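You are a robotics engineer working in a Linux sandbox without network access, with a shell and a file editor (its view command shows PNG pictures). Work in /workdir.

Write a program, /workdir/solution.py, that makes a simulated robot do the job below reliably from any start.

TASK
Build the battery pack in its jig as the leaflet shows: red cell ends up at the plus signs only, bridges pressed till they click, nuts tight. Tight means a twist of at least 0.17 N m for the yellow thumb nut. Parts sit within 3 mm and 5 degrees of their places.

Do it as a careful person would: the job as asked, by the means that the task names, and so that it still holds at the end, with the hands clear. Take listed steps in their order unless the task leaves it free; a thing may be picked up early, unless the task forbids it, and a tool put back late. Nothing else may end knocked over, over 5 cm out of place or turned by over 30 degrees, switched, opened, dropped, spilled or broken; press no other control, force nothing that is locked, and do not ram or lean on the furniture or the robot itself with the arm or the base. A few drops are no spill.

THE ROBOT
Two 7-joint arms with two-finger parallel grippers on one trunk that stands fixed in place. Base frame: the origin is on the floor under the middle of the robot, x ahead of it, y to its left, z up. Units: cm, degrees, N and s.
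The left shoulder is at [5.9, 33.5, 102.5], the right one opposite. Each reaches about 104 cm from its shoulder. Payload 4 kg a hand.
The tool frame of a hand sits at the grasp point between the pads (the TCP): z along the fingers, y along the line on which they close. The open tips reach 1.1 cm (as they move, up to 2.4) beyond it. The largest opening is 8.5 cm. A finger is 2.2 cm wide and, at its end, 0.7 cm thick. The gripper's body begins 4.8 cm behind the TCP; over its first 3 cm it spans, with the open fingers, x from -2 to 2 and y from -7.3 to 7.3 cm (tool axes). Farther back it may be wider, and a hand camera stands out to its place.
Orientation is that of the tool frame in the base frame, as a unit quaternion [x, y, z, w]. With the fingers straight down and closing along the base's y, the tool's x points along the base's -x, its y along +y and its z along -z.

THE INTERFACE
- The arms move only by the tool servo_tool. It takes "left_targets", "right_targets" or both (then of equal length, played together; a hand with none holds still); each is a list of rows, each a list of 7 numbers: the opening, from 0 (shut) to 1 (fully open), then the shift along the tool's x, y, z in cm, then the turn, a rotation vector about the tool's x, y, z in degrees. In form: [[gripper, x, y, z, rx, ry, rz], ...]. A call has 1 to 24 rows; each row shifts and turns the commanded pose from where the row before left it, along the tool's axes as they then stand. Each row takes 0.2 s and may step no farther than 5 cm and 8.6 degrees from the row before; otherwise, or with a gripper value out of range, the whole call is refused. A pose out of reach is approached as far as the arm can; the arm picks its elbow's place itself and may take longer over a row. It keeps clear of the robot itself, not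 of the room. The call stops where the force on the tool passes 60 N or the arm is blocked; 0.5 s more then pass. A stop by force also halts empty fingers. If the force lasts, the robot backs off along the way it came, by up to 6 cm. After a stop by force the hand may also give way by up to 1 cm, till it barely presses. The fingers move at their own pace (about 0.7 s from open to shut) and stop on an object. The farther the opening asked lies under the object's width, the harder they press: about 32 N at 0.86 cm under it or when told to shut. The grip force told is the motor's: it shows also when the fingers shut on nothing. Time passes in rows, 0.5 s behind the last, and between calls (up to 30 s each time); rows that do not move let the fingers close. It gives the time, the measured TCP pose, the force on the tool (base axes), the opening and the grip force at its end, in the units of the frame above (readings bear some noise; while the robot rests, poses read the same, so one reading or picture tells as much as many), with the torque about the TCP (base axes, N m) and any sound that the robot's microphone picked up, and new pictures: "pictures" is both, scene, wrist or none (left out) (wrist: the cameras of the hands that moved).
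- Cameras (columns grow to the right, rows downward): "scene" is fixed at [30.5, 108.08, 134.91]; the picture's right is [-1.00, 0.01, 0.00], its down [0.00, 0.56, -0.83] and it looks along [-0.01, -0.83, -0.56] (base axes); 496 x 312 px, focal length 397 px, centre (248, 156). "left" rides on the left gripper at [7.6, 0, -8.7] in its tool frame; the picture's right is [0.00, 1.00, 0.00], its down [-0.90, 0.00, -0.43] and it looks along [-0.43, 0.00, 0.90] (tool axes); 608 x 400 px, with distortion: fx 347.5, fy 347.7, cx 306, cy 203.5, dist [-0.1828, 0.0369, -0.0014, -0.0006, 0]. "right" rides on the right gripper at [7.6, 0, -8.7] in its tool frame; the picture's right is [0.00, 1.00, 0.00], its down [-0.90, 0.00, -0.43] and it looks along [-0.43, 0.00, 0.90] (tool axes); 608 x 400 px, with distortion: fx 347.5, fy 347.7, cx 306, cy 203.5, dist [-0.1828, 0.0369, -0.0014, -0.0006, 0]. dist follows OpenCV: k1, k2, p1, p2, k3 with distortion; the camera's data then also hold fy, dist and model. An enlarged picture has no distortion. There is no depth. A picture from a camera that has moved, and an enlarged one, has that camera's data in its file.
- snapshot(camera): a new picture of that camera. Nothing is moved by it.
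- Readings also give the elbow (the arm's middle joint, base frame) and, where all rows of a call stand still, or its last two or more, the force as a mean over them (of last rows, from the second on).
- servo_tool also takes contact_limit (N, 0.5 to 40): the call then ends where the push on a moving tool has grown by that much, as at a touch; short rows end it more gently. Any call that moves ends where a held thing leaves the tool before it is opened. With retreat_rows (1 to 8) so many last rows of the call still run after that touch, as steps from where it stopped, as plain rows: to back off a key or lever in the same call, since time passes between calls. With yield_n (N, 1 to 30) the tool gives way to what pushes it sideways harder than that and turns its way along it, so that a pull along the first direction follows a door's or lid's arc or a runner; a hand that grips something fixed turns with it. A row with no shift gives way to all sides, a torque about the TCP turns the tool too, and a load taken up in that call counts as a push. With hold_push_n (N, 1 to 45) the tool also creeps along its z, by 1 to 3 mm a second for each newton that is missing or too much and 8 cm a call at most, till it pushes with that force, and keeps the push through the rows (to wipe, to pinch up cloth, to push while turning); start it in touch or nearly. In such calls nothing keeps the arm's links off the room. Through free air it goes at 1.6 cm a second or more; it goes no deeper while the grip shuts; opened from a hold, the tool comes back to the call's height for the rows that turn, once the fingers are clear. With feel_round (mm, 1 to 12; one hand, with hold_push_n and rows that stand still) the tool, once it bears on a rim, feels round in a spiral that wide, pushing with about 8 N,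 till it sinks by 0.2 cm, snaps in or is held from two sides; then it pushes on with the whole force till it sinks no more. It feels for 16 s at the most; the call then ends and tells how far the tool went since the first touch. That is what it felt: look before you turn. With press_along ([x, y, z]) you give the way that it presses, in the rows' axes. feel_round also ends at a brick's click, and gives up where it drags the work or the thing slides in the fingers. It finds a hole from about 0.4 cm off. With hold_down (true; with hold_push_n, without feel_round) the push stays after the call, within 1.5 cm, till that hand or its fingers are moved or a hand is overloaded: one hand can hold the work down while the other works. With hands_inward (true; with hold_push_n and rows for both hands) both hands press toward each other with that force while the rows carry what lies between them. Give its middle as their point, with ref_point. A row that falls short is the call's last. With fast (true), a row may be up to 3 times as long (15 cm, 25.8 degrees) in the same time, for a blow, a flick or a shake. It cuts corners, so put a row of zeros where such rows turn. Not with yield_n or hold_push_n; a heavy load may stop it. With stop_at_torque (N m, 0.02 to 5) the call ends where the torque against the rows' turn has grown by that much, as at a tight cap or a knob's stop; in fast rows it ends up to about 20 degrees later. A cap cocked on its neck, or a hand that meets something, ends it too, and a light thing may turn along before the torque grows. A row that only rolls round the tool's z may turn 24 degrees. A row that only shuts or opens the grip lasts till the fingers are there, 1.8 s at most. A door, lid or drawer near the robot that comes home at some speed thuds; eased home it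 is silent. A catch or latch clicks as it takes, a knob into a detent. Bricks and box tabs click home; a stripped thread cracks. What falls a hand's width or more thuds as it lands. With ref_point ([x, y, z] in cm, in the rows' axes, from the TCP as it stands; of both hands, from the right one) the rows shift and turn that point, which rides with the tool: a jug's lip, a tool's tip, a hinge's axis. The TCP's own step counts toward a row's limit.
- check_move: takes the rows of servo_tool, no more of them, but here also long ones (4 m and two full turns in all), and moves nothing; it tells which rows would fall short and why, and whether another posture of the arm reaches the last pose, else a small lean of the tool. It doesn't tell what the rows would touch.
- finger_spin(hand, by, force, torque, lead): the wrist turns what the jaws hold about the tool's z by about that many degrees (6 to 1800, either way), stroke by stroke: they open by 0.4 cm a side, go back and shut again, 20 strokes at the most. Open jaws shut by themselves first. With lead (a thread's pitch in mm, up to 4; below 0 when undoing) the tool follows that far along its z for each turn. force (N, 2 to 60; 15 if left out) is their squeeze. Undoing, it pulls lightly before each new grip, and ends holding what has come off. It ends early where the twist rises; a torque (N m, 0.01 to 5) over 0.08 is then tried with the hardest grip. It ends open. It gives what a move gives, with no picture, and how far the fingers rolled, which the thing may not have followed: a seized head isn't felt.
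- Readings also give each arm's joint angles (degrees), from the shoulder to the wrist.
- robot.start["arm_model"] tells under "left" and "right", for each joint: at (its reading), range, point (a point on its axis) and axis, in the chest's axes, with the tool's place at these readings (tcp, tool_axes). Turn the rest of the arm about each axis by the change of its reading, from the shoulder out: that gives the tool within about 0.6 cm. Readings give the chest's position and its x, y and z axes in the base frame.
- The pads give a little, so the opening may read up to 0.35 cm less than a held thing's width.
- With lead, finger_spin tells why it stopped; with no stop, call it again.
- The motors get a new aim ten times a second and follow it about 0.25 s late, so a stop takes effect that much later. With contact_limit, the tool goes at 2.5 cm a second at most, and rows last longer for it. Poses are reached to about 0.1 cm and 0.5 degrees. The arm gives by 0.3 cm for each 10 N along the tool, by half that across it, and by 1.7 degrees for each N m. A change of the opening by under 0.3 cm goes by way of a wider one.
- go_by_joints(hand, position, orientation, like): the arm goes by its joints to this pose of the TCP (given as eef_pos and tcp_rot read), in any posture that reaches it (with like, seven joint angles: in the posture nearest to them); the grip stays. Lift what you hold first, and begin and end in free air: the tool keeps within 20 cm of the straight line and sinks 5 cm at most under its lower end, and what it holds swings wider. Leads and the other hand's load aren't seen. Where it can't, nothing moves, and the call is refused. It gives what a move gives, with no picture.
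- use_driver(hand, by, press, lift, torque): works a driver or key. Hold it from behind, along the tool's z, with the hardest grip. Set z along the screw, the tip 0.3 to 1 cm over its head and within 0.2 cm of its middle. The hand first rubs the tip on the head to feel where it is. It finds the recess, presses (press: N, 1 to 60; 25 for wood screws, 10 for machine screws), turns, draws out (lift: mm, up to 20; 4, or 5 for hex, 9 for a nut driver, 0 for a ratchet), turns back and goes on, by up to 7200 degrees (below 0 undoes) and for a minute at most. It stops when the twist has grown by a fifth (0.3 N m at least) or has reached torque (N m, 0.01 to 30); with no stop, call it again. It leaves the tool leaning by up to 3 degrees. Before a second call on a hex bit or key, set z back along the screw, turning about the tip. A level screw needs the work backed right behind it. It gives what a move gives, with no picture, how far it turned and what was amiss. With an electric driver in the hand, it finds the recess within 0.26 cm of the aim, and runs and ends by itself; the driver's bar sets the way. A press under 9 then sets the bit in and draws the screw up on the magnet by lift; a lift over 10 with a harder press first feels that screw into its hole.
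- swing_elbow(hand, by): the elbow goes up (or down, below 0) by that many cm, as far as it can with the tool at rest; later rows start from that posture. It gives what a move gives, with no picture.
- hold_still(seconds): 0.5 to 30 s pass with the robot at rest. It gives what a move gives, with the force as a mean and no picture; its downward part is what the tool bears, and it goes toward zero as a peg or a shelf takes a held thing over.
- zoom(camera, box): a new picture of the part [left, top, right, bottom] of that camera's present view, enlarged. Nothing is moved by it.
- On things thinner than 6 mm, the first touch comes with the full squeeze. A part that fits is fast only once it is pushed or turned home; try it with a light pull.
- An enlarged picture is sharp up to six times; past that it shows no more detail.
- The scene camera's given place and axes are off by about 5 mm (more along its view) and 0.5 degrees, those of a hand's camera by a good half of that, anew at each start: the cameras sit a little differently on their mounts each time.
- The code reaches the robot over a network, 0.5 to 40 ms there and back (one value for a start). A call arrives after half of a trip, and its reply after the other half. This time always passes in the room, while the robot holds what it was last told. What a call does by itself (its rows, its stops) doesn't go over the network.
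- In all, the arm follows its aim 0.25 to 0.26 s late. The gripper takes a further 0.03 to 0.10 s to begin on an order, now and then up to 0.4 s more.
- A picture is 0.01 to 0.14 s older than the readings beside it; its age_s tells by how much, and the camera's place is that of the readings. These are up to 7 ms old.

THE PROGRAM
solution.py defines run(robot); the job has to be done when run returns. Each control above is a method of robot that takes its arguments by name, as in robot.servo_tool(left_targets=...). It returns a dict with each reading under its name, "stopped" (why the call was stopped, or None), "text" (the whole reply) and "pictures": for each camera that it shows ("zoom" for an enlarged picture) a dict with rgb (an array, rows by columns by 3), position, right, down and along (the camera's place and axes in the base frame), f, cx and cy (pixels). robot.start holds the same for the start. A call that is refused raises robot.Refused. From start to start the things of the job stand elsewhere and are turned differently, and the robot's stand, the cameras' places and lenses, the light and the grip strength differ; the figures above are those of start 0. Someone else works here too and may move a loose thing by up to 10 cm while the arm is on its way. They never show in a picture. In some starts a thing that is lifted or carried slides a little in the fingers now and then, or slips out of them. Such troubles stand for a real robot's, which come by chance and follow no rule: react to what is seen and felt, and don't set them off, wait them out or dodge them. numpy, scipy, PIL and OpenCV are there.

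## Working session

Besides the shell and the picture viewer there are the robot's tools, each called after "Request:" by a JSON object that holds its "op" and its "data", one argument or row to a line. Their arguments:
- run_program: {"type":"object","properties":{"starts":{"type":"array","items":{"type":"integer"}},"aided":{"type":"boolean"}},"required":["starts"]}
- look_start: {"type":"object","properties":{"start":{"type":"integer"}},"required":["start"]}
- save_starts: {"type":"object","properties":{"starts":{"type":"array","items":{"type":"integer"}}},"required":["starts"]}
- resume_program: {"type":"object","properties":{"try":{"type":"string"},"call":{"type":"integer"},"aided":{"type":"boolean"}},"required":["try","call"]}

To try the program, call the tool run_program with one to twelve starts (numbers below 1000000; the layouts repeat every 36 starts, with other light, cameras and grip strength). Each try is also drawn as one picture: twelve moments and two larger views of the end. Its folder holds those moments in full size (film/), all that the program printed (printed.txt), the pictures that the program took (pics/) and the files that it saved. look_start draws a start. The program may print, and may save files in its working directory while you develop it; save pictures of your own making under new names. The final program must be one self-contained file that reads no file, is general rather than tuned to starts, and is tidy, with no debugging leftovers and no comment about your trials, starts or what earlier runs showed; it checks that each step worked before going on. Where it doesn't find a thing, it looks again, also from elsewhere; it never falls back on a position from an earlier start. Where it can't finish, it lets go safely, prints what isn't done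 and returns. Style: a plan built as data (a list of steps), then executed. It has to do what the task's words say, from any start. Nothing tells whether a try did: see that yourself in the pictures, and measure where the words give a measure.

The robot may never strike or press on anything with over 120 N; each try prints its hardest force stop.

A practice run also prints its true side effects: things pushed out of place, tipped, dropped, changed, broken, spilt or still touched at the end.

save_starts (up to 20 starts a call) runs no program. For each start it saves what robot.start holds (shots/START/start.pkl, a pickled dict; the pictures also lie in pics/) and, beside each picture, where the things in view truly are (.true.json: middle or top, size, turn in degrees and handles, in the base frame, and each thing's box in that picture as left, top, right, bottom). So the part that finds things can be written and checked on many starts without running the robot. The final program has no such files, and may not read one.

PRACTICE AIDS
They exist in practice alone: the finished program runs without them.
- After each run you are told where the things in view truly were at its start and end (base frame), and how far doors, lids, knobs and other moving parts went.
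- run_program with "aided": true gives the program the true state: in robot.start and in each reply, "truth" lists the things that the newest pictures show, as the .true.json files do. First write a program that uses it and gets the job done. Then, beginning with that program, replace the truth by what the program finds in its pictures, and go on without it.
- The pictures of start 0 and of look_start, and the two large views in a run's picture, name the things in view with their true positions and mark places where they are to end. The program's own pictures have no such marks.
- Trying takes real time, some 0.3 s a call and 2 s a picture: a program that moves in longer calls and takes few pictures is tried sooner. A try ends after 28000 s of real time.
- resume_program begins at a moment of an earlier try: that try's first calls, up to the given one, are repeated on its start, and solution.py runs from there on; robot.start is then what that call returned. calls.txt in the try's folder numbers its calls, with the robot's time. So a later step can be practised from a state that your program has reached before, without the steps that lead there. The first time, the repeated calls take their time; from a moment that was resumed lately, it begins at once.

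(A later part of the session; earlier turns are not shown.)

```bash
cd /workdir; cat src/70_looking.py src/43_stray.py
```

```text
# ---------------------------------------------------------------- getting about and looking

TABLE_GUESS, SETTLING_TIME = 74.2, 0.5
OVERVIEWS = ((38, 22, 120), (42, 45, 120), (52, 10, 118), (27, 8, 120))
# the hand's turn from the outward direction, its outward lean, its distance, and how far aside it looks
BASE_VIEWS = ((60, 0, 34, 7), (115, 26, 27, -6), (180, 4, 29, 5), (245, 26, 34, -8), (300, 0, 27, 6))
CRUISING_HEIGHTS, CARRYING_HEIGHTS = (8.0, 12.5, 17.0, 23.0, 30.0), (3.2, 5.0)


class Looker:
    """Moves the hands through free air and learns the bench from their cameras."""

    def __init__(self, robot):
        self.robot = robot
        self.arms = [Arm(robot, side) for side in ("right", "left")]
        self.bench = None

    def picture(self, arm):
        arm.note(self.robot.hold_still(seconds=SETTLING_TIME))
        view = View(self.robot.snapshot(camera=arm.side)["pictures"][arm.side], arm.camera_error, arm.mat_colour)
        arm.mat_colour = view.mat
        if not arm.load:
            for block in finger_blocks(arm.gap):
                view.hidden |= view.cover(apply(arm.tool, grid(*block)), 3)
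        return view

    def look_at(self, arm, part):
        """Bring the loose parts up to date with a new picture. True if it shows this one."""
        view = self.picture(arm)
        shown = part in self.bench.observe(view)
        if shown and part.shape is SPACER and not self.bench.askew(part):
            self.read_face(arm, view, part)
        return shown

    def read_face(self, arm, view, spacer):
        """See which face of the spacer is up, from an enlarged picture of a post's hole."""
        level = flat(*spacer.place, heading(spacer.pose[:3, 0]))
        mouths = [level @ pose((x, 0, SPACER.size[2] / 2)) for x in POSTS]
        for mouth in sorted(mouths, key=lambda T: gap_xy(T[:3, 3], view.eye)):
            pixels = view.project(apply(mouth, ring(0.7, 0)))
            if view.shows(pixels).all():
                box = [*np.floor(pixels.min(0)).tolist(), *np.ceil(pixels.max(0)).tolist()]
                close = View(self.robot.zoom(camera=arm.side, box=box)["pictures"]["zoom"], mat=view.mat)
                narrow, wide = (circle_strength(close, view.given @ inverse(view.camera) @ mouth, radius) > 0.7
                                for radius in SPACER_MOUTHS)
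                if narrow or wide:
                    spacer.pose = level @ pose(turn=END_OVER_END) if wide else level
                    return

    def raised(self, arm, room, T, gap, height):
        """T, lifted till the hand and its load are that high over the table."""
        lowest = room.round_hand(T, gap)[1].min()
        if arm.load:
            lowest = min(lowest, apply(T, arm.load.surface())[:, 2].min() - room.level)
        return arm.within_reach(shifted(T, UP * max(height - lowest, 0)))

    def travel(self, arm, goal, gap=None):
        """Go to a pose by the lowest way that clears everything. The other hand makes room first."""
        for other in self.arms:
            if other is not arm and np.linalg.norm(other.aim[:3, 3] - other.park[:3, 3]) > 5 and goal is not arm.park:
                self.travel(other, other.park)
        if not arm.load:
            arm.keep_posture()
        room, width = Room(self.bench), max(arm.gap, gap or 0)
        ends = min(room.on_the_way(arm, T, width) for T in (arm.aim, goal))

        def spare(corners, wanted):
            route = [corners[0], *arm.route(corners)]
            poses = [T for A, B in zip(route, route[1:]) for T in line(A, B, 1.6, 9)]
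            return min((room.on_the_way(arm, T, width) - wanted - 0.5 * (not arm.reaches(T, -0.3, 175)) for T in poses),
                       default=0.0)

        best = -math.inf, None
        for height in CARRYING_HEIGHTS * bool(arm.load) + CRUISING_HEIGHTS:
            up, over = (self.raised(arm, room, T, width, height) for T in (arm.aim, goal))
            least = min(spare([up, over], 1.5), *(spare(leg, min(ends, 0.6) - 0.15)
                                                  for leg in ([arm.aim, up], [over, goal])))
            best = max(best, (least, (up, over, goal)), key=lambda way: way[0])
            if least >= 0:
                break
        if best[0] < -1.0:
            raise Trouble(f"no free way for the {arm.side} hand")
        arm.go(*best[1], gap=gap)

    def view_of(self, arm, target, turn, lean, distance, aside=0.0):
        """A pose in reach and in free air from which the hand's camera sees the target, or None."""
        outward, room = heading(target - arm.shoulder), Room(self.bench)
        upright_view = arm.viewpoint(target + aside * bearing(outward + turn + 90), outward + turn, distance)
        too_near = arm.overreach(upright_view)[1] > 0
        for degrees in range(0, -30, -4) if too_near and not lean else (*range(lean, 62, 4), -lean, -0.7 * lean):
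            T = turned(upright_view, -degrees * bearing(outward + 90), target)
            if (arm.reaches(T, 1.0, 140) and room.on_the_way(arm, T, MAX_GAP) > 2.5
                    and room.round_hand(T, MAX_GAP)[1].min() > CRUISING_HEIGHTS[0]):
                return T
        return None

    def find_base(self):
        """Look down on the table from high up till the base is found and its signs are read."""
        views, places = [], grid(np.arange(20, 100, BASE_REST.step), np.arange(-60, 70, BASE_REST.step), TABLE_GUESS)
        surroundings = Probe(ring(12.5, 0, 16), ("mat",), 0.4)
        for x, y, z in OVERVIEWS:
            for arm in self.arms:
                arm.go(arm.within_reach(pose((x, y * arm.outward, z), tool_turn(20 * arm.outward))))
                views.append(self.picture(arm))
                if arm is self.arms[0]:
                    arm.go(arm.park)
            on_mat = places[agreement(views, surroundings, places[:, None] + surroundings.points) > 0.9]
            for _, guess in spot(views, BASE_REST, on_mat, 0.4)[:2]:
                self.bench = Bench(guess)
                self.bench.find_leaflet(views + [View(self.robot.start["pictures"]["scene"])])
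                T = self.view_of(arm, guess[:3, 3] + UP * SIGN_Z, BASE_VIEWS[0][0] * arm.outward, 0, 36)
                if T is not None:
                    self.travel(arm, T)
                    base = match_signs(self.picture(arm), guess)
                    if base is not None:
                        self.bench.base = base
                        return list(zip(self.arms * len(OVERVIEWS), views))
                    self.travel(arm, arm.park)
            arm.go(arm.park)
        raise Trouble("the base was not found")

    def read_signs(self, arm):
        """Look at the base from several sides. Gives the views, and what they show of its signs."""
        views, sightings = [], []
        for shift in (0, 25):
            for turn, lean, distance, aside in BASE_VIEWS:
                target = self.bench.base[:3, 3] + UP * SIGN_Z
                T = self.view_of(arm, target, (turn + shift) * arm.outward, lean, distance, aside)
                if T is None:
                    continue
                self.travel(arm, T)
                views.append(self.picture(arm))
                base = match_signs(views[-1], self.bench.base)
                if base is not None and turn_between(base, self.bench.base) < 20:
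                    numbers, pixels = sign_middles(views[-1], base)
                    if len(numbers) > 4:
                        sightings.append((views[-1], numbers, pixels))
            if len(sightings) > 3:
                break
        if len(sightings) < 3:
            raise Trouble(f"the {arm.side} camera can't read the signs on the base")
        return [(arm, view) for view in views], sightings

    def survey(self):
        """Measure the base together with the cameras' mounts, then find the leaflet and the loose parts."""
        views, sightings = self.find_base(), []
        for arm in reversed(self.arms):
            more, signs = self.read_signs(arm)
            views, sightings = more + views, [signs, *sightings]
        for arm, found in zip(self.arms, adjust(self.bench.base, sightings)):
            arm.base, arm.camera_error = found
        self.bench.base = between(self.arms[0].base, self.arms[1].base, 0.5)
        for arm in self.arms:
            arm.base[2, 3] = self.bench.level
        for arm, view in views:
            view.correct(arm.camera_error)
        views = [view for _, view in views]
        self.bench.find_leaflet(views)
        self.bench.measure_leaflet(views)
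        for view in views:
            self.bench.observe(view)

    def view_at(self, place, turns, distance):
        """A picture of a place from the first of these sides that a hand can get to, or None."""
        arms = sorted(self.arms, key=lambda arm: gap_xy(place, arm.shoulder) + 0.3 * gap_xy(place, arm.aim[:3, 3]))
        for arm, turn in itertools.product(arms, turns):
            T = self.view_of(arm, place, turn, 0, distance)
            if T is not None:
                self.travel(arm, T, MAX_GAP)
                return self.picture(arm)
        return None

    def views_round(self, place):
        """Close pictures of a place from up to four sides."""
        for turns in ((75, 100, 50), (150, 130, 170), (215, 235, 195), (290, 265, 310)):
            view = self.view_at(place, turns, 25)
            if view:
                yield view

    def tour(self, near):
        """Pictures of the whole bench, first round a given place."""
        places = apply(self.bench.base, [(0, 0, 0), *(r * bearing(a + r) for r in (20, 38) for a in range(0, 360, 60))])
        if near is not None:
            places = [(*near[:2], self.bench.level), *sorted(places, key=lambda place: gap_xy(place, near))]
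        for turns, distance in (((180, 120, 240, 70, 290), 36), ((70, 290, 120, 240, 180), 27)):
            for place in map(np.array, places):
                view = self.view_at(place, turns, distance)
                if view:
                    yield view

    def examine(self, shape, place):
        """The part near a place, however it lies, measured from several sides; or None."""
        seen = []
        for view in self.views_round(place):
            off = {patch: np.linalg.norm(patch.middle - view.project(place)) / view.scale(place)
                   for patch in self.bench.unexplained(view, shape)}
            seen += [patch for patch in off if off[patch] == min(off.values()) < 5 + max(shape.size) / 4]
        eyes = [patch.view.eye - place for patch in seen]
        if any(angle_between(a, b) > 12 for a, b in itertools.combinations(eyes, 2)):
            T, merit = fit_anyhow(shape, seen)
            if merit > 0.35:
                return Part(shape, T, 10.0)
        return None

    def hunt(self, shape, near=None):
        """Look over the bench till a missing part of this shape is found. True if it is."""
        bench, examined = self.bench, []
        for view in self.tour(near):
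            known = list(bench.loose)
            new = [part for part in bench.observe(view) if part.shape is shape and part not in known]
            bench.loose = [part for part in bench.loose if part not in new]
            clues = [(part.place, part) for part in new] + [
                (view.ground(patch.middle, bench.level + 1.5)[0], None) for patch in bench.unexplained(view, shape)]
            for place, spotted in clues:
                fresh = all(gap_xy(place, old) > 3 for old in examined)
                if fresh and gap_xy(place, bench.base[:3, 3]) < WORK_RADIUS + 10:
                    examined.append(place)
                    part = self.examine(shape, place) or spotted
                    if part:
                        bench.loose = [old for old in bench.loose if old.shape is RACK or not old.overlaps(part)]
                        bench.loose.append(part)
                        return True
        return False

# ---------------------------------------------------------------- measuring a thing that lies anyhow

COMPASS = np.array([bearing(angle)[:2] for angle in range(0, 360, 15)])
ANY_TURN = Rotation.random(1500, 0).as_matrix()


class Patch:
    """A patch of a thing's colours in a picture: how far it reaches each way, and how sure that is."""

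    def __init__(self, view, pixels):
        self.view, self.middle = view, pixels.mean(0)
        reach = pixels @ COMPASS.T
        beyond = pixels[reach.argmax(0)] + 4 * COMPASS
        self.reach = reach.max(0) + 0.5
        self.cut = ~view.shows(beyond)
        self.bare = view.sample(np.float32(view.mask(TABLE)), beyond) > 0.5

    def misses(self, points):
        """The centimetres by which the outline of the points lies outside the patch; less where it may be covered."""
        out = (self.view.project(points) @ COMPASS.T).max(-2) - self.reach
        return out * np.where(out < 0, 1.0, np.where(self.cut, 0.0, 0.3 + 0.7 * self.bare)) / self.view.scale(
            points.reshape(-1, 3)[0])


def patches(view, shape, level):
    """The patches that are big enough to be a good part of such a thing."""
    mask = cv2.morphologyEx(np.uint8(view.mask(shape.colours) & ~view.hidden), cv2.MORPH_OPEN, np.ones((3, 3)))
    count, labels = cv2.connectedComponents(cv2.dilate(mask, np.ones((3, 3))))
    for label in range(1, count):
        own = (labels == label) & (mask > 0)
        patch = Patch(view, np.argwhere(own)[:, ::-1])
        area = own.sum() / view.scale(view.ground(patch.middle, level + 1)[0]) ** 2
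        if 0.2 < area / (max(shape.size) * sorted(shape.size)[1]) < 4 and (own & view.mask(shape.colours[:1])).any():
            yield patch


def crossing(views, pixels):
    """The point nearest to the rays of these pixels."""
    rays = [unit(view.ground(pixel, 0.0)[0] - view.eye) for view, pixel in zip(views, pixels)]
    across = [np.eye(3) - np.outer(ray, ray) for ray in rays]
    return np.linalg.solve(sum(across), sum(A @ view.eye for A, view in zip(across, views)))


def fit_anyhow(shape, seen):
    """The pose that fits a thing's patches in several pictures, first by outline, then by edges, and its merit."""
    def misses(points):
        return np.concatenate([patch.misses(points) for patch in seen], -1)

    def moved(x):
        return pose(middle + x[:3], rot(x[3:] * 100 / max(shape.size)) @ start)

    def merit(T, edges):
        red = [patch.view.test(apply(T, ring(0.6, 3.0)), ("red",))[1].mean() for patch in seen if shape is CELL]
        outline = np.minimum(np.abs(misses(apply(T, shape.corners))), 0.3).mean()
        detail = np.mean([len(visible_edges(shape, apply(inverse(T), view.eye))[0]) for view in views])
        return edges - outline + (0.3 * (np.mean(red) - 1) if red else 0.15 * math.log(detail / 100))

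    views, guesses = [patch.view for patch in seen], []
    middle = crossing(views, [patch.middle for patch in seen])
    rough = np.abs(misses(shape.corners @ ANY_TURN.transpose(0, 2, 1) + middle)).mean(1)
    over = pose(UP * sum(shape.body), END_OVER_END)
    for start in ANY_TURN[rough.argsort()[:12]]:
        T = moved(least_squares(lambda x: np.append(misses(apply(moved(x), shape.corners)), 0.01 * x), np.zeros(6),
                                loss="soft_l1", f_scale=0.06, max_nfev=30).x)
        for guess in (T, T @ over, squared(T), squared(T @ over)):
            if all(np.abs((old @ spin - guess)[:3]).max() > 0.15 for old in guesses for spin in shape.spins):
                guesses.append(guess)
    fits = [fit_edges(views, shape, guess, (0.5, 0.5, 0.5, 20, 20, 20)) for guess in guesses]
    T, edges = max(fits, key=lambda fit: merit(*fit))
    T = T @ over if shape is SPACER and T[2, 2] < 0 else T
    return T @ flat(0, 0, 0, shape.round * heading(-T[2, :3])), merit(T, edges)
```

```bash
cd /workdir; cat src/80_building.py src/85_nuts.py src/90_plan.py
```

```text
# ---------------------------------------------------------------- taking and fitting parts

ATTEMPTS, HOME_WITHIN = 10, 0.28


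def pad_depth(shape, T):
    """How far the tool must back off for its tips to be clear of a part that it holds from above."""
    return (shape.size[2] / 2 - shape.grip_z) / max(-T[2, 2], 0.6) + 1.0


def pad_frame(tool):
    """Axes between the pads: y along the line on which they close, z up."""
    return flat(*apply(tool, (0, 0, 1.5)), heading(tool[:3, 1]) - 90)


class Builder(Looker):
    """Carries out the steps of the plan, checking each."""

    def __init__(self, robot):
        super().__init__(robot)
        self.chooser = self.way = None
        self.leaflet_slid = False

    def prepare(self):
        self.survey()
        self.chooser = Chooser(self.bench, self.arms)

    def stock(self, step, near):
        """Find any missing parts for a step. Gives them in the order of choice: fallen, right way up, upside down."""
        for _ in range(self.bench.lacks(step.shape)):
            self.hunt(step.shape, near)
        parts = self.bench.all_of(step.shape)
        if not parts:
            raise Trouble(f"no {step.shape.name} is to be found")
        fallen = [part for part in parts if self.bench.askew(part)]
        ready = [part for part in parts if part not in fallen and (part.pose[2, 2] > 0) == step.red_up]
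        return [choice for choice in (fallen, ready) if choice] or [parts]

    def follow_part(self, way):
        """Look at the part again and move the grip with it; false if it is gone or no longer fit to take so."""
        before = way.part.pose
        if not self.look_at(way.arm, way.part):
            self.bench.loose = [part for part in self.bench.loose if part is not way.part]
            self.chooser.shunned.append((way.arm, way.take))
            return False
        way.take = way.part.pose @ inverse(before) @ way.take
        effort = self.chooser.effort(way.arm, Room(self.bench, way.part), way.take, way.gap, 2.5, slack=0.4)
        still_there = gap_xy(before[:3, 3], way.part.place) < 1.5 and turn_between(before, way.part.pose) < 20
        return still_there and effort < math.inf

    def shove(self, way):
        """Make the stroke of a shove and draw back. Gives the share of the stroke that was made."""
        arm = way.arm
        self.chooser.shunned.append((arm, way.take))
        if not arm.slide(way.take, 0.5, contact_limit=4)["stopped"]:
            arm.slide(shifted(way.take, way.shift), 0.5, contact_limit=6)
        share = (arm.tool - way.take)[:3, 3] @ way.shift / (way.shift @ way.shift)
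        arm.slide(shifted(arm.aim, -STAND_OFF * unit(way.shift)))
        arm.slide(backed_off(arm.aim, 5), 1.0)
        return max(share, 0.0)

    def slide_leaflet(self, parts):
        """Slide the leaflet back if it bars the way to these parts, but only once: it must stay near its place."""
        bench = self.bench
        if bench.leaflet is None or self.leaflet_slid:
            return False
        barred = [part for part in parts if not self.chooser.easiest_take(Room(bench, part), part)]
        way = cheapest(self.chooser.leaflet_shove(barred, end) for end in (1, -1))
        if way:
            self.travel(way.arm, backed_off(way.take, 6), way.gap)
            share = self.shove(way)
            bench.leaflet, self.leaflet_slid = between(bench.leaflet, way.goal, share), share > 0.15
            bench.measure_leaflet(list(itertools.islice(self.tour(way.take[:3, 3]), 2)))
        return bool(way)

    def approach(self, step):
        """Bring an open hand just over a part for this step. Gives the transfer or shove that is to follow."""
        way = None
        for _ in range(8):
            stock, seat = self.stock(step, way and way.part.place), step.seat(self.bench.base)
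            way = next(filter(None, (self.chooser.transfer(parts, seat) for parts in stock)), None)
            if not way and self.slide_leaflet(stock[0]):
                continue
            if not way:
                self.bench.loose.remove(stock[0][0])
                self.hunt(step.shape, stock[0][0].place)
                raise Trouble(f"no hand can get at the {step.shape.name}")
            arm, depth = way.arm, pad_depth(way.part.shape, way.take)
            self.chooser.shunned.append((arm, way.take))
            hover = self.raised(arm, Room(self.bench), backed_off(way.take, depth + 4), way.gap, 5.0)
            self.travel(arm, hover, way.gap)
            self.chooser.shunned.pop()
            if self.follow_part(way):
                if arm.slide(backed_off(way.take, depth), contact_limit=6)["stopped"]:
                    raise Trouble(f"the hand met something on its way to the {way.part.shape.name}")
                if self.follow_part(way):
                    return way
        raise Trouble(f"the {step.shape.name} is never where it was seen")

    def take(self, way):
        arm, part = way.arm, way.part
        self.chooser.shunned.append((arm, way.take))
        arm.slide(backed_off(way.take, pad_depth(part.shape, way.take) - 0.6), 0.4)
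        arm.slide(way.take, 0.4, contact_limit=4)
        if np.linalg.norm((arm.tool - way.take)[:3, 3]) > 0.45:
            raise Trouble(f"the fingers can't get round the {part.shape.name}")
        arm.grip(0)
        if not -0.5 < arm.gap - way.width < 0.6:
            arm.grip(way.gap)
            raise Trouble(f"the fingers missed the {part.shape.name}")
        self.chooser.shunned.pop()
        self.bench.loose.remove(part)
        miss = (inverse(arm.tool) @ way.take)[:3, 3]
        arm.load = Part(part.shape, pose(miss * (1, 0, 1)) @ inverse(way.grip))
        arm.follow(line(arm.aim, shifted(arm.aim, UP * 2.5), 1.0))

    def check_grip(self, arm):
        """See whether the load has slid down or turned in the fingers."""
        views, shape, T, pads = [self.picture(arm)], arm.load.shape, arm.tool @ arm.load.pose, pad_frame(arm.tool)
        stayed = fit_edges(views, shape, T, (0, 0.15, 0.4, 0, 0, 0), pads)
        sunk = fit_edges(views, shape, shifted(T, -UP * 0.8), (0, 0.15, 1.3, 0, 0, 0), pads)
        slid, edges = max(stayed, sunk, key=lambda fit: fit[1])
        turned_too, more = fit_edges(views, shape, slid, (0.4, 0.15, 0.4, 0, 12, 0), pads)
        if edges < 0.62 and more > edges + 0.15:
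            arm.hold(turned_too)
        elif edges > 0.4 and abs(slid[2, 3] - T[2, 3]) > (0.5 if shape is NUT else 0.25):
            arm.hold(slid)

    def click_in(self, arm):
        """Press a bridge till it clicks, rocking it toward the end that does not bear yet. True if it clicks."""
        aim = arm.aim
        for rows in (6, 4, 4, 4, 4):
            if "heard: snap" in arm.follow([aim] * rows, hold_push_n=15, press_along=list(-aim[2, :3]))["text"]:
                return True
            bridge = arm.tool @ arm.load.pose
            twist = arm.read("torque") + np.cross((arm.tool - bridge)[:3, 3] / 100, arm.read("ft_force"))
            aim = turned(arm.aim, bridge[:3, 1] * np.clip(8 * twist @ bridge[:3, 1], -1.5, 1.5), bridge[:3, 3])
        return False

    def put(self, way, seat):
        """Carry the load to its seat and guide it home. Gives the pose that it was meant to have."""
        arm, shape = way.arm, way.part.shape
        goal = self.chooser.put(Room(self.bench), way, seat)[1]

        def tool_at(height):
            return shifted(goal, UP * height) @ inverse(arm.load.pose)

        def height():
            return (arm.tool @ arm.load.pose - goal)[2, 3]

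        self.travel(arm, arm.within_reach(tool_at(seat.depth + 2.0)))
        for _ in range(3):
            self.check_grip(arm)
            arm.slide(tool_at(seat.depth + 0.8), 0.5, contact_limit=4)
            arm.slide(tool_at(seat.depth + 0.3), 0.3, contact_limit=4)
            heard = arm.slide(tool_at(-1.6), 0.25, contact_limit=4)["text"]
            if not seat.on_pack:
                return goal
            if height() > HOME_WITHIN and "heard: snap" not in heard:
                down = list(-arm.aim[2, :3])
                heard += arm.follow([arm.aim] * 3, hold_push_n=8, feel_round=3, press_along=down)["text"]
            if shape is BRIDGE:
                home = "heard: snap" in heard or height() < 0.6 and self.click_in(arm)
            else:
                home = (-0.4 if shape is NUT else -math.inf) < height() < HOME_WITHIN
            if home:
                return goal
            arm.slide(tool_at(seat.depth + 1.0), 0.7)
        raise Trouble(f"the {shape.name} won't go home")

    def let_go(self, arm, shape):
        arm.load = None
        arm.grip(arm.gap + RELEASE_BY + 0.15)
        arm.slide(backed_off(arm.tool, pad_depth(shape, arm.tool)), 1.0)

    def shows_seated(self, view, step):
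        """Whether the picture shows the part at its seat, the right way up."""
        shape, T = step.shape, step.seat(self.bench.base).pose
        length, width, height = shape.size
        T, edges = fit_edges([view], shape, T, (0.3, 0.3, 0.6 if shape is NUT else 0.3, 0, 0, 0),
                             floor=self.bench.level + SIGN_Z + 0.3)
        face = ring(0.33 * width, 0) if shape.round else border(length - 0.5, width - 0.7, 0, 0.5)
        seen, coloured = view.test(apply(T, face) + UP * height / 2, shape.colours[-1:])
        return edges > 0.68 and seen.mean() > 0.4 and (coloured.sum() > 0.15 * seen.sum()) == step.red_up

    def seated(self, step, *views):
        """Whether the part is seen at its seat, in these pictures or else from other sides."""
        views = itertools.chain(views, self.views_round(step.seat(self.bench.base).pose[:3, 3]))
        return any(self.shows_seated(view, step) for view in views)

    def fit(self, step):
        """Bring a part to its seat, by way of resting places if need be, and see that it stays there."""
        for _ in range(6):
            self.way = way = self.approach(step)
            if isinstance(way, Shove):
                way.part.update(Part(step.shape, between(way.part.pose, way.goal, self.shove(way)), 3.0))
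                continue
            self.take(way)
            goal = self.put(way, step.seat(way.arm.base) if way.seat.on_pack else way.seat)
            self.let_go(way.arm, way.part.shape)
            if way.seat.on_pack:
                self.bench.fitted.append(Part(step.shape, goal))
                if not self.seated(step, self.picture(way.arm)):
                    self.bench.fitted.pop()
                    raise Dropped(step.shape, goal[:3, 3], "did not stay in its place")
                return
            self.bench.note_rest(way.part.shape, goal)
        raise Trouble(f"the {step.shape.name} can't be brought to the pack")

    def set_aside(self, way):
        """Put the load down on a free place, or else back where it was."""
        room, shape = Room(self.bench), way.part.shape
        rests = itertools.islice(self.chooser.rests_for(room, way.part, resting(shape, way.seat.pose)), 600)
        ways = (replace(way, cost=self.chooser.put(room, way, rest)[0], seat=rest) for rest in rests)
        best = cheapest(itertools.islice((way for way in ways if way.cost < math.inf), 40))
        goal = self.put(way, best.seat if best else Seat(way.take @ inverse(way.grip), RACK.size[2]))
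        self.let_go(way.arm, shape)
        self.bench.note_rest(shape, goal)

    def recover(self, trouble):
        """Get the hands empty and into free air, and look for whatever has fallen."""
        for arm in self.arms:
            if arm.load:
                arm.slide(shifted(arm.aim, UP * 2.5), 1.0)
            elif arm.aim[2, 3] < TABLE_GUESS + 20:
                arm.grip(min(max(arm.gap, arm.opening) + RELEASE_BY * (arm.opening < arm.gap), MAX_GAP))
                arm.slide(arm.within_reach(shifted(backed_off(arm.aim, 3), UP * 3)), 2.0)
            if isinstance(trouble, FellShort) and trouble.arm is arm:
                if self.chooser:
                    self.chooser.shunned.append((arm, trouble.goal))
                arm.unwind()
            if arm.load:
                self.set_aside(self.way)
        if isinstance(trouble, Dropped):
            self.robot.hold_still(seconds=2)
            self.hunt(trouble.shape, trouble.place)

    def withdraw(self):
        """Let go of everything and take both hands away."""
        self.recover(None)
        for arm in self.arms if self.bench else ():
            self.travel(arm, arm.park)

# ---------------------------------------------------------------- running the nuts down

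STROKE_STEP, LIGHT_GRIP = 11.0, 1.9
NUT_HOME, THREAD_TURNS, THREAD_PITCH = 9.8, 6.0, 0.1
SEATING_TWIST, PROVING_TWIST, FINAL_TURN = 0.1, 0.24, 12.0


class Fitter(Builder):
    """Also screws the thumb nuts down."""

    def __init__(self, robot):
        super().__init__(robot)
        self.turns = {}

    def stroke_round(self, nut):
        """The arm and the poses of the longest stroke round a nut, with no more lean than it takes."""
        room, strokes = Room(self.bench, nut), []
        for arm, pitch in itertools.product(self.arms, (0, 8, 15, 22, 30, 38, 45)):
            grip, width = grip_from_above(NUT, np.eye(3), pitch)
            yaws = heading(arm.shoulder - nut.place) + STROKE_STEP * np.arange(12, -13, -1)
            poses = [flat(*nut.place, yaw) @ grip for yaw in yaws]
            for fits, run in itertools.groupby(
                    poses, lambda T: self.chooser.effort(arm, room, T, width + OPEN_BY, 2.0) < math.inf):
                run = list(run)
                if fits and len(run) > 3:
                    strokes.append((len(run) - pitch / 4 - 3 * arm.way_to(run[0]), arm, run))
        if not strokes:
            raise Trouble("no hand can turn the nut")
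        return max(strokes, key=lambda stroke: stroke[0])[1:]

    def turn(self, arm, nut, degrees, row, **options):
        """Turn the hand clockwise round the nut. Gives the degrees turned, and whether the twist stopped it."""
        start, count = arm.aim, math.ceil(abs(degrees) / row)
        angles = degrees * np.arange(1, count + 1) / count
        if start[2, 2] < -0.998:
            poses = [start @ flat(0, 0, 0, angle) for angle in angles]
        else:
            poses = [turned(start, -UP * angle, nut.place) for angle in angles]
        stopped = arm.follow(poses, **options)["stopped"]
        if stopped and "torque grew" not in stopped:
            raise Trouble(f"the hand was stopped while it turned the nut: {stopped}")
        return min(zip(angles, poses), key=lambda step: turn_between(step[1], arm.tool))[0], bool(stopped)

    def pinch(self, arm, nut, at, gap):
        """Open, go back round the nut to the start of the stroke, and take hold again."""
        arm.grip(NUT.size[0] + OPEN_BY)
        self.turn(arm, nut, (heading(arm.aim[:3, 1]) - heading(at[:3, 1]) - 30) % 360 - 330, ROLL_DEG)
        arm.slide(at)
        arm.grip(gap)
        if abs(arm.gap - NUT.size[0]) > 0.25:
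            raise Trouble("the nut is not between the fingers")

    def screw_down(self, step):
        """Set a nut on its post and run it down with a light grip; once it resists, tighten it with the full one."""
        seat = step.seat(self.bench.base).pose
        nut = next((part for part in self.bench.fitted
                    if part.shape is NUT and gap_xy(part.place, seat[:3, 3]) < 1), None)
        if nut in self.turns and not self.seated(step):
            self.bench.fitted.remove(nut)
            raise Dropped(NUT, nut.place, "has come off its post")
        if nut is None:
            self.fit(replace(step, foot=NUT_HOME + THREAD_TURNS * THREAD_PITCH))
            nut = self.bench.fitted[-1]
        nut.pose = seat
        made, resists = self.turns.setdefault(nut, [0.0]), False
        arm, stroke = self.stroke_round(nut)
        start, span = stroke[0], STROKE_STEP * (len(stroke) - 1)
        self.travel(arm, arm.within_reach(shifted(start, UP * 4)), NUT.size[0] + OPEN_BY)
        if arm.slide(start, 0.5, contact_limit=4)["stopped"]:
            raise Trouble("the fingers can't get round the nut")
        for _ in range(math.ceil(2 * THREAD_TURNS * 360 / span) + 4):
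            self.pinch(arm, nut, start, 0 if resists else LIGHT_GRIP)
            if resists:
                twist = PROVING_TWIST - np.clip(arm.read("torque")[2], -0.12, 0.06)
                degrees, tight = self.turn(arm, nut, min(span - FINAL_TURN, 60), 2.5, stop_at_torque=twist)
                if tight and made[0] < THREAD_TURNS - 1.5:
                    raise Trouble("the nut binds before it is down")
                if tight:
                    self.turn(arm, nut, FINAL_TURN, 2.0)
                    return self.let_go(arm, NUT)
                resists = False
            else:
                arm.slide(shifted(arm.aim, -UP * THREAD_PITCH))
                degrees, resists = self.turn(arm, nut, span, ROLL_DEG, stop_at_torque=SEATING_TWIST)
                resists |= made[0] + degrees / 360 > THREAD_TURNS + 0.3
            made[0] += degrees / 360
        raise Trouble("the nut turns without getting tight")

# ---------------------------------------------------------------- the plan, as the leaflet gives it

@dataclass
class Step:
    """One thing to do with a part: where along the base, how high its foot ends, and from what height it is guided."""
    words: str
    action: object
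    shape: Shape
    x: float
    foot: float
    entry: float
    red_up: bool = True

    def seat(self, base):
        turn = np.eye(3) if self.red_up else END_OVER_END
        return Seat(base @ pose((self.x, 0, self.foot + self.shape.size[2] / 2), turn), self.entry - self.foot, True)


PLAN = [
    *(Step(f"cell, red end up, at plus sign {n}", Fitter.fit, CELL, x, 1.1, SIGN_Z)
      for n, x in enumerate(POCKETS[PLUS], 1)),
    *(Step(f"cell, red end down, at minus sign {n}", Fitter.fit, CELL, x, 1.1, SIGN_Z, red_up=False)
      for n, x in enumerate(POCKETS[~PLUS], 1)),
    Step("spacer over the cells", Fitter.fit, SPACER, 0.0, SLEEVE_TOP, POST_TIP),
    *(Step(f"bridge {n} clicked in", Fitter.fit, BRIDGE, x, 7.65, 8.4)
      for n, x in enumerate(POCKETS.reshape(3, 2).mean(1), 1)),
    Step("hood over the bridges", Fitter.fit, HOOD, 0.0, 8.0, POST_TIP),
    *(Step(f"thumb nut {n} on and tight", Fitter.screw_down, NUT, x, NUT_HOME, POST_TIP)
      for n, x in enumerate(POSTS, 1)),
]


def persist(fitter, action, *arguments):
    """Do something; after each trouble, set things straight and try again. True once it is done."""
    trouble = None
    for _ in range(ATTEMPTS):
        try:
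            if trouble:
                fitter.recover(trouble)
            action(fitter, *arguments)
            return True
        except (Trouble, fitter.robot.Refused) as error:
            trouble = error
            print(f"Trouble: {trouble}.")
    return False


def run(robot):
    fitter = Fitter(robot)
    left = list(PLAN)
    if persist(fitter, Fitter.prepare):
        while left and persist(fitter, left[0].action, left[0]):
            left.pop(0)
    persist(fitter, Fitter.withdraw)
    print("Not done: " + "; ".join(step.words for step in left) + "." if left else "The pack is built.")
```

```bash
cd /workdir; cat src/20_view.py src/40_fit.py src/41_spot.py
```

```text
# ---------------------------------------------------------------- pictures

PIXEL_MIDDLE = 0.5
MAT_RGB = np.array([0.80, 1.0, 0.88])
# hue from, hue to, least saturation, most saturation, least and most brightness against the mat's
COLOURS = {
    "mat": [(105, 170, 0.11, 0.36, 0.35, 2.0)],
    "wood": [(22, 44, 0.25, 0.56, 0.6, 9.0)],
    "purple": [(235, 300, 0.25, 1.0, 0.15, 9.0)],
    "red": [(325, 370, 0.28, 1.0, 0.25, 9.0)],
    "orange": [(10, 27, 0.52, 1.0, 0.3, 9.0), (10, 32, 0.62, 1.0, 0.3, 9.0), (10, 24, 0.4, 1.0, 1.5, 9.0)],
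    "yellow": [(35, 58, 0.55, 1.0, 0.3, 9.0), (41, 58, 0.35, 1.0, 1.5, 9.0)],
    "teal": [(170, 200, 0.33, 1.0, 0.2, 9.0), (174, 205, 0.15, 1.0, 0.9, 9.0)],
    "pale": [(0, 360, 0.0, 0.15, 1.0, 9.0)],
    "dark": [(0, 360, 0.0, 0.6, 0.0, 0.68)],
}


class View:
    """A picture with its camera, whose place is corrected by the mount's known error."""

    def __init__(self, picture, error=np.zeros(6), mat=None):
        self.rgb = picture["rgb"]
        self.size = self.rgb.shape[1], self.rgb.shape[0]
        u, _, vt = np.linalg.svd(np.array([picture["right"], picture["down"], picture["along"]], float).T)
        self.given = pose(picture["position"], u @ vt)
        self.focal = np.array([picture["f"], picture.get("fy", picture["f"])], float)
        self.centre = np.array([picture["cx"], picture["cy"]], float) - PIXEL_MIDDLE
        self.dist = np.array(picture.get("dist", np.zeros(5)), float)
        self.correct(error)
        self.hidden = np.zeros(self.rgb.shape[:2], bool)
        smooth = cv2.GaussianBlur(self.rgb.astype(np.float32) / 255, (0, 0), 0.7)
        self.mat = self.mat_colour(smooth, mat)
        self.even = smooth * (MAT_RGB / self.mat).astype(np.float32)
        self.hsv = cv2.cvtColor(self.even, cv2.COLOR_RGB2HSV)
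        self.masks = {}

    @staticmethod
    def mat_colour(smooth, usual):
        """The green mat's colour in this picture: the measure of its brightness and colour cast."""
        pixels = smooth[::4, ::4]
        hue, saturation, value = cv2.split(cv2.cvtColor(np.ascontiguousarray(pixels), cv2.COLOR_RGB2HSV))
        green = (hue > 65) & (hue < 162) & (saturation > 0.1) & (saturation < 0.36) & (value > 0.18)
        if green.mean() > 0.05:
            return np.median(pixels[green], axis=0)
        return np.array([0.34, 0.4, 0.33]) if usual is None else usual

    def correct(self, error):
        self.camera = self.given @ pose(error[:3], rot(error[3:]))
        self.eye = self.camera[:3, 3]

    def mask(self, colours):
        if colours not in self.masks:
            hue, saturation, value = cv2.split(self.hsv)
            found = np.zeros(hue.shape, bool)
            for first, last, grey, full, dim, bright in sum((COLOURS[name] for name in colours), []):
                found |= (((hue - first) % 360 <= last - first) & (saturation >= grey) & (saturation <= full)
                          & (value >= dim) & (value <= bright))
            self.masks[colours] = found
        return self.masks[colours]

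    def test(self, points, colours):
        """For each point: whether it is in sight, and whether one of the colours shows there."""
        pixels = self.project(points)
        index = np.clip(np.rint(pixels), 0, np.array(self.size) - 1).astype(int)
        seen = self.shows(pixels)
        return seen, seen & self.mask(colours)[index[..., 1], index[..., 0]]

    def project(self, points):
        """Pixels of points; those behind the camera or far to its side land outside the picture."""
        local = (np.asarray(points, float) - self.eye) @ self.camera[:3, :3]
        depth = np.maximum(local[..., 2], np.maximum(np.hypot(local[..., 0], local[..., 1]) / 2.0, 1e-3))
        x, y = local[..., 0] / depth, local[..., 1] / depth
        k1, k2, p1, p2, k3 = self.dist
        r2 = x * x + y * y
        bulge = 1 + r2 * (k1 + r2 * (k2 + r2 * k3))
        bent = np.stack([x * bulge + 2 * p1 * x * y + p2 * (r2 + 2 * x * x),
                         y * bulge + p1 * (r2 + 2 * y * y) + 2 * p2 * x * y], -1)
        return bent * self.focal + self.centre

    def ground(self, pixels, z):
        """Where the rays of pixels meet the level z."""
        lens = np.array([[self.focal[0], 0, self.centre[0]], [0, self.focal[1], self.centre[1]], [0, 0, 1]])
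        level = cv2.undistortPointsIter(np.array(pixels, float).reshape(-1, 1, 2), lens, self.dist, None, None,
                                        (cv2.TERM_CRITERIA_COUNT, 15, 0)).reshape(-1, 2)
        rays = np.column_stack([level, np.ones(len(level))]) @ self.camera[:3, :3].T
        return self.eye + rays * ((z - self.eye[2]) / np.minimum(rays[:, 2], -0.02))[:, None]

    def sample(self, image, pixels):
        grid = np.asarray(pixels, np.float32)
        rows = grid.reshape(-1, grid.shape[-2], 2)
        found = cv2.remap(image, rows, None, cv2.INTER_LINEAR, borderMode=cv2.BORDER_REPLICATE)
        return found.reshape(grid.shape[:-1] + image.shape[2:])

    def shows(self, pixels, border=2):
        pixels = np.asarray(pixels)
        inside = ((pixels >= border) & (pixels <= np.array(self.size) - 1 - border)).all(-1)
        index = np.clip(np.rint(pixels), 0, np.array(self.size) - 1).astype(int)
        return inside & ~self.hidden[index[..., 1], index[..., 0]]

    def cover(self, points, margin=0):
        """The part of the picture that the hull of the points covers."""
        covered = np.zeros(self.hidden.shape, np.uint8)
        ahead = points[(points - self.eye) @ self.camera[:3, 2] > 0.5]
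        if len(ahead) > 2:
            hull = cv2.convexHull(np.rint(self.project(ahead)).astype(np.int32))
            cv2.fillConvexPoly(covered, hull, 1)
            cv2.polylines(covered, [hull], True, 1, 2 * margin + 1)
        return covered > 0

    def scale(self, point):
        """Pixels to a centimetre at that point."""
        return self.focal[0] / np.linalg.norm(point - self.eye)

# ---------------------------------------------------------------- measuring a thing by its edges

PROFILE_STEP = 0.5


def visible_edges(shape, eye):
    """Points on the edges that show from an eye in the shape's own axes, and each edge's direction."""
    found = []
    for z, face_shows in zip(shape.body, (eye[2] < shape.body[0], eye[2] > shape.body[1])):
        rim = shape.rim(z, 0.25 if shape.size[0] < 9 else 0.5)
        side_shows = ((eye - rim[:, :3]) * rim[:, 3:]).sum(1) > 0
        found.append(rim[face_shows ^ side_shows if shape is CELL else face_shows | side_shows])
    found += [mark for mark in shape.marks if (eye[2] - mark[0, 2]) * mark[0, 2] > 0]
    found = np.vstack(found)
    points, directions = found[:, :3], np.cross(UP, found[:, 3:])
    radius, away = shape.size[0] / 2, np.hypot(*eye[:2])
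    if shape.round and away > 2 * radius:
        heights = np.arange(shape.body[0] + 0.3, shape.body[1] - 0.2, 0.35)
        flanks = [radius * bearing(heading(eye) + s * math.degrees(math.acos(radius / away))) + UP * z
                  for s in (-1, 1) for z in heights]
        points, directions = np.vstack([points, flanks]), np.vstack([directions, [UP] * len(flanks)])
    return points, directions


def edge_profiles(view, pixels, normals, reach):
    """How strongly the colour changes along each normal: for choosing an edge, and for placing it."""
    steps = np.arange(-reach - 1, reach + 2) * PROFILE_STEP
    colours = view.sample(view.even, pixels[:, None] + steps[:, None] * normals[:, None])
    logs = np.log(colours + 0.08)
    change = logs[:, 2:] - logs[:, :-2]
    strength = np.linalg.norm(change - 0.6 * change.mean(-1, keepdims=True), axis=-1)
    return strength / (strength + 0.06), np.linalg.norm(colours[:, 2:] - colours[:, :-2], axis=-1)


def best_on_grid(strength, slopes, spread):
    """The move within the spread that lays the most edges onto changes of colour."""
    pixels_moved = np.percentile(np.abs(slopes), 90, axis=0) * spread
    counts = np.clip(np.rint(pixels_moved / 1.2), 0, 9).astype(int)
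    moves = grid(*(np.arange(-n, n + 1) * s / max(n, 1) for n, s in zip(counts, spread)))
    slack = 1 + 2 * round(np.max(pixels_moved / np.maximum(counts, 1)) * 0.5 / PROFILE_STEP - 0.5)
    strength = cv2.dilate(strength, np.ones((1, max(slack, 1)), np.uint8))
    last = strength.shape[1] - 1
    index = np.clip(np.rint(moves @ slopes.T / PROFILE_STEP) + last // 2, 0, last).astype(int)
    scores = strength[np.arange(len(slopes)), index].mean(1) - 0.01 * ((moves / spread) ** 2).sum(1)
    return moves[scores.argmax()]


def edge_offsets(strength, sharpness, doubt):
    """Pixels from each point to its edge, and how much that edge counts."""
    steps = (np.arange(strength.shape[1]) - strength.shape[1] // 2) * PROFILE_STEP
    peaks = (sharpness[:, 1:-1] >= sharpness[:, :-2]) & (sharpness[:, 1:-1] > sharpness[:, 2:])
    merit = peaks * strength[:, 1:-1] ** 2 * np.exp(-0.5 * (steps[1:-1] / doubt) ** 2)
    rows, at = np.arange(len(merit)), merit.argmax(1) + 1
    before, peak, after = (sharpness[rows, at + i] for i in (-1, 0, 1))
    between = np.clip(0.5 * (after - before) / np.maximum(2 * peak - before - after, 1e-6), -0.5, 0.5)
    return steps[at] + between * PROFILE_STEP, (merit.max(1) > 0) * np.clip(strength[rows, at] * 3 - 0.6, 0, 1)


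def edges_in(view, shape, T, nudged, floor):
    """The pixels and normals of the edges that show at a pose, and how far they move toward each nudged pose."""
    points, directions = visible_edges(shape, apply(inverse(T), view.eye))
    shown = view.shows(view.project(apply(T, points))) & (apply(T, points)[:, 2] > floor)
    points, directions = points[shown], directions[shown]
    pixels = view.project(apply(T, points))
    normals = unit(view.project(apply(T, points + 0.01 * directions)) - pixels)[:, ::-1] * (1, -1)
    return pixels, normals, np.array([((view.project(apply(N, points)) - pixels) * normals).sum(1) for N in nudged]).T


def circle_strength(view, T, radius):
    """How clearly a circle of this radius shows in the level plane of a pose, within 3 mm of its middle."""
    steps = np.arange(-0.3, 0.3, 0.015)
    rings = (apply(T, grid(steps, steps, 0)[:, None] + ring(radius + off, 0, 32)) for off in (-0.02, 0.02))
    inner, outer = (np.log(view.sample(view.even, view.project(points)) + 0.08) for points in rings)
    change = np.linalg.norm(outer - inner, axis=-1)
    return (change / (change + 0.06)).mean(1).max()


def fit_edges(views, shape, guess, spread, frame=None, floor=-math.inf):
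    """The pose near a guess that fits the pictures, and the share of its edges that are found there.

    The spread tells how far it may shift and turn along each axis of the frame. Nothing shows below the floor.
    """
    frame = pose(guess[:3, 3]) if frame is None else frame
    free = np.flatnonzero(spread)
    spread = np.array(spread, float)[free]

    def moved(x):
        full = np.zeros(6)
        full[free] = x
        return frame @ pose(full[:3], rot(full[3:])) @ inverse(frame) @ guess

    def profiles(reach):
        found = [edge_profiles(view, *edges[:2], reach) for view, edges in zip(views, shown) if len(edges[0])]
        return [np.vstack(kind) for kind in zip(*found)]

    x = np.zeros(len(free))
    for doubt in (None if len(free) < 5 else 4.0, 3.0, 2.0, 1.5, 1.2):
        shown = [edges_in(view, shape, moved(x), [moved(x + step) for step in 0.01 * np.eye(len(x))], floor)
                 for view in views]
        slopes = np.vstack([edges[2] for edges in shown]) / 0.01
        if len(slopes) < 12:
            return guess, 0.0
        if doubt is None:
            reach = math.ceil(min((np.abs(slopes) @ spread).max(), 80) / PROFILE_STEP)
            x = best_on_grid(profiles(reach)[0], slopes, spread)
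            continue
        offsets, trust = edge_offsets(*profiles(round(5 * doubt)), doubt)
        step, prior = np.zeros(len(x)), np.diag(4 / spread ** 2)
        for _ in range(4):
            weights = trust / (1 + ((offsets - slopes @ step) / (0.45 * doubt)) ** 2)
            step = np.linalg.solve(slopes.T * weights @ slopes + prior, slopes.T * weights @ offsets - prior @ x)
        x = x + step
    near = max(1.2, 0.06 * views[0].scale(guess[:3, 3]))
    return moved(x), float(np.mean(trust * (np.abs(offsets - slopes @ step) < near)))

# ---------------------------------------------------------------- spotting things by their colours

TABLE = ("mat", "wood")
END_OVER_END = rot((180, 0, 0))


@dataclass
class Probe:
    """Points round a thing, counted from the table under it, that show some colours or lack them."""
    points: np.ndarray
    colours: tuple
    share: float = 1.0
    shown: bool = True


@dataclass
class Rest:
    """A way in which a thing can stand or lie on the table, and what is then seen of it."""
    shape: Shape
    turn: np.ndarray
    height: float
    step: float
    yaws: np.ndarray
    probes: list


def border(length, width, z, step):
    return rectangle(length, width, z, step)[:, :3]


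def ring(radius, z, count=10):
    return circle(radius, z, count=count)[:, :3]


def bar_rest(shape, *more):
    length, width, z = shape.size
    return Rest(shape, np.eye(3), z / 2, 0.5, np.arange(0, 180, 3.0), [
        Probe(grid((-8, -3, 3, 8), (-1.5, 1.5), z), shape.colours, 0.8),
        Probe(border(length - 1, width - 1, z, 1.2), shape.colours),
        Probe(border(length + 1.4, width + 1.4, z, 1.2), shape.colours, shown=False),
        Probe(border(length + 3, width + 3, z / 2, 2.0), TABLE, 0.45), *more])


RESTS = [
    Rest(CELL, np.eye(3), 3.25, 0.25, np.zeros(1), [
        Probe(ring(0.63, 6.5), ("red",), 0.8), Probe(ring(1.5, 6.3), ("red",), shown=False),
        Probe(grid(0, 0, (1, 2, 3, 4, 5)), TABLE, 0.8, False)]),
    Rest(CELL, END_OVER_END, 3.25, 0.15, np.zeros(1), [
        Probe(ring(0.82, 6.8, 14), ("purple",), 0.85), Probe(ring(0.4, 6.8), ("purple", "red"), shown=False),
        Probe(grid(0, 0, (3, 4, 5)), TABLE, 0.8, False)]),
    Rest(BRIDGE, np.eye(3), 0.75, 0.3, np.arange(0, 180, 10.0), [
        Probe(border(3.6, 1.3, 1.4, 0.8), ("orange",)), Probe(border(5.4, 3.1, 1.1, 0.8), ("orange",), shown=False),
        Probe(border(6.6, 4.4, 0.5, 1.2), TABLE, 0.45)]),
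    Rest(NUT, np.eye(3), 0.7, 0.25, np.zeros(1), [
        Probe(ring(0.75, 1.4), ("yellow",)), Probe(ring(1.7, 1.1, 14), ("yellow",), shown=False),
        Probe(ring(2.3, 0.5, 14), TABLE, 0.45)]),
    bar_rest(SPACER, Probe(grid(POCKETS, (-0.3, 0.3), 0.7), ("pale",), 0.6, False)),
    bar_rest(HOOD),
    bar_rest(RACK),
]
BASE_REST = Rest(BASE, np.eye(3), 0.0, 0.7, np.arange(0, 180, 4.0), [
    Probe(grid((-8, 0, 8), (-1.5, 1.5), 2), ("mat", "teal", "pale"), 0.7, False),
    Probe(border(26, 12, 0, 3.0), ("mat",), 0.6), Probe(border(16.6, 2.4, SIGN_Z, 1.0), ("dark", "red"), 0.5),
    Probe(border(19.6, 5.6, 1.0, 1.2), ("mat",), shown=False), Probe(border(22.6, 8.2, 0.3, 1.2), ("mat",), 0.9)])

BOARD_ON_LEAFLET = pose((0, 0, 0.45), rot((60, 0, 0))) @ pose((0, BOARD.size[1] / 2, 0))


def board(across, up):
    """Points on the leaflet's slanting board; the leaflet's origin is under the middle of its lower edge."""
    return apply(BOARD_ON_LEAFLET, grid(across, up, 0) - (0, BOARD.size[1] / 2, 0))


LEAFLET_REST = Rest(None, np.eye(3), 0.0, 1.5, np.arange(0, 360, 4.0), [
    Probe(board((-19, -7, 7, 19), (1.5, 9)), ("pale",), 0.75),
    Probe(grid(np.arange(-20, 21, 4), (-1.5, -3), 0), TABLE, 0.85),
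    Probe(board(np.arange(-20, 21, 2), 1.0), ("pale",)),
    Probe(board((-20, 20), np.arange(1, 29, 2)), ("pale",)),
    Probe(board((-22.5, 22.5), np.arange(0, 12, 1.5)), ("pale",), shown=False),
    Probe(board(np.arange(-18, 19, 4), np.arange(3, 29, 4)), TABLE, shown=False)])


def agreement(views, probe, clouds):
    """How well the views bear out the probe at each of its placings, from 0 to 1."""
    seen, hits = np.sum([view.test(clouds, probe.colours) for view in views], axis=(0, -1))
    share = (hits if probe.shown else seen - hits) / np.maximum(seen, 0.6 * len(probe.points))
    return np.minimum(share / probe.share, 1) * (0.95 + 0.05 * share)


def spot(views, rest, places, least=0.5, yaws=None):
    """The scores and poses, best first and well apart, of the places at which the views show this rest."""
    yaws = rest.yaws if yaws is None else yaws
    turns = np.array([rot(UP * yaw).T for yaw in yaws])
    at, turn = np.divmod(np.arange(len(places) * len(turns)), len(turns))
    scores = np.ones(len(at))
    for probe in rest.probes:
        scores *= agreement(views, probe, places[at, None] + (probe.points @ turns)[turn])
        at, turn, scores = (a[scores >= least] for a in (at, turn, scores))
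    found = []
    while len(scores):
        best = scores.argmax()
        away, off = np.linalg.norm(places[at] - places[at[best]], axis=1), wrap(yaws[turn] - yaws[turn[best]])
        alike = (away < 1.5) & (np.abs(off) < 25) & (scores > 0.96 * scores[best])
        found.append((scores[best], flat(*places[at[alike]].mean(0), yaws[turn[best]] + off[alike].mean())))
        at, turn, scores = (a[away > max(1.5, 0.6 * np.abs(rest.probes[0].points[:, 0]).max())]
                            for a in (at, turn, scores))
    return found


def likely_places(view, rest, level, middle, radius):
    """Places on the table over which the view shows the rest's first colour."""
    first = rest.probes[0]
    width = 1 + 2 * round(0.6 * view.focal[0] / max(view.eye[2] - level, 10))
    mask = cv2.morphologyEx(np.uint8(view.mask(first.colours) & ~view.hidden), cv2.MORPH_OPEN, np.ones((2, 2)))
    pixels = np.argwhere(cv2.dilate(mask, np.ones((width, width)))[::2, ::2])[:, ::-1] * 2
    if not len(pixels):
        return np.zeros((0, 3))
    places = view.ground(pixels, level + first.points[:, 2].mean())[:, :2]
    places = places[np.linalg.norm(places - middle[:2], axis=1) < radius]
    places = np.unique(np.rint(places / rest.step) @ (1, 1j)) * rest.step
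    return np.column_stack([places.real, places.imag, np.full(len(places), level)])
```

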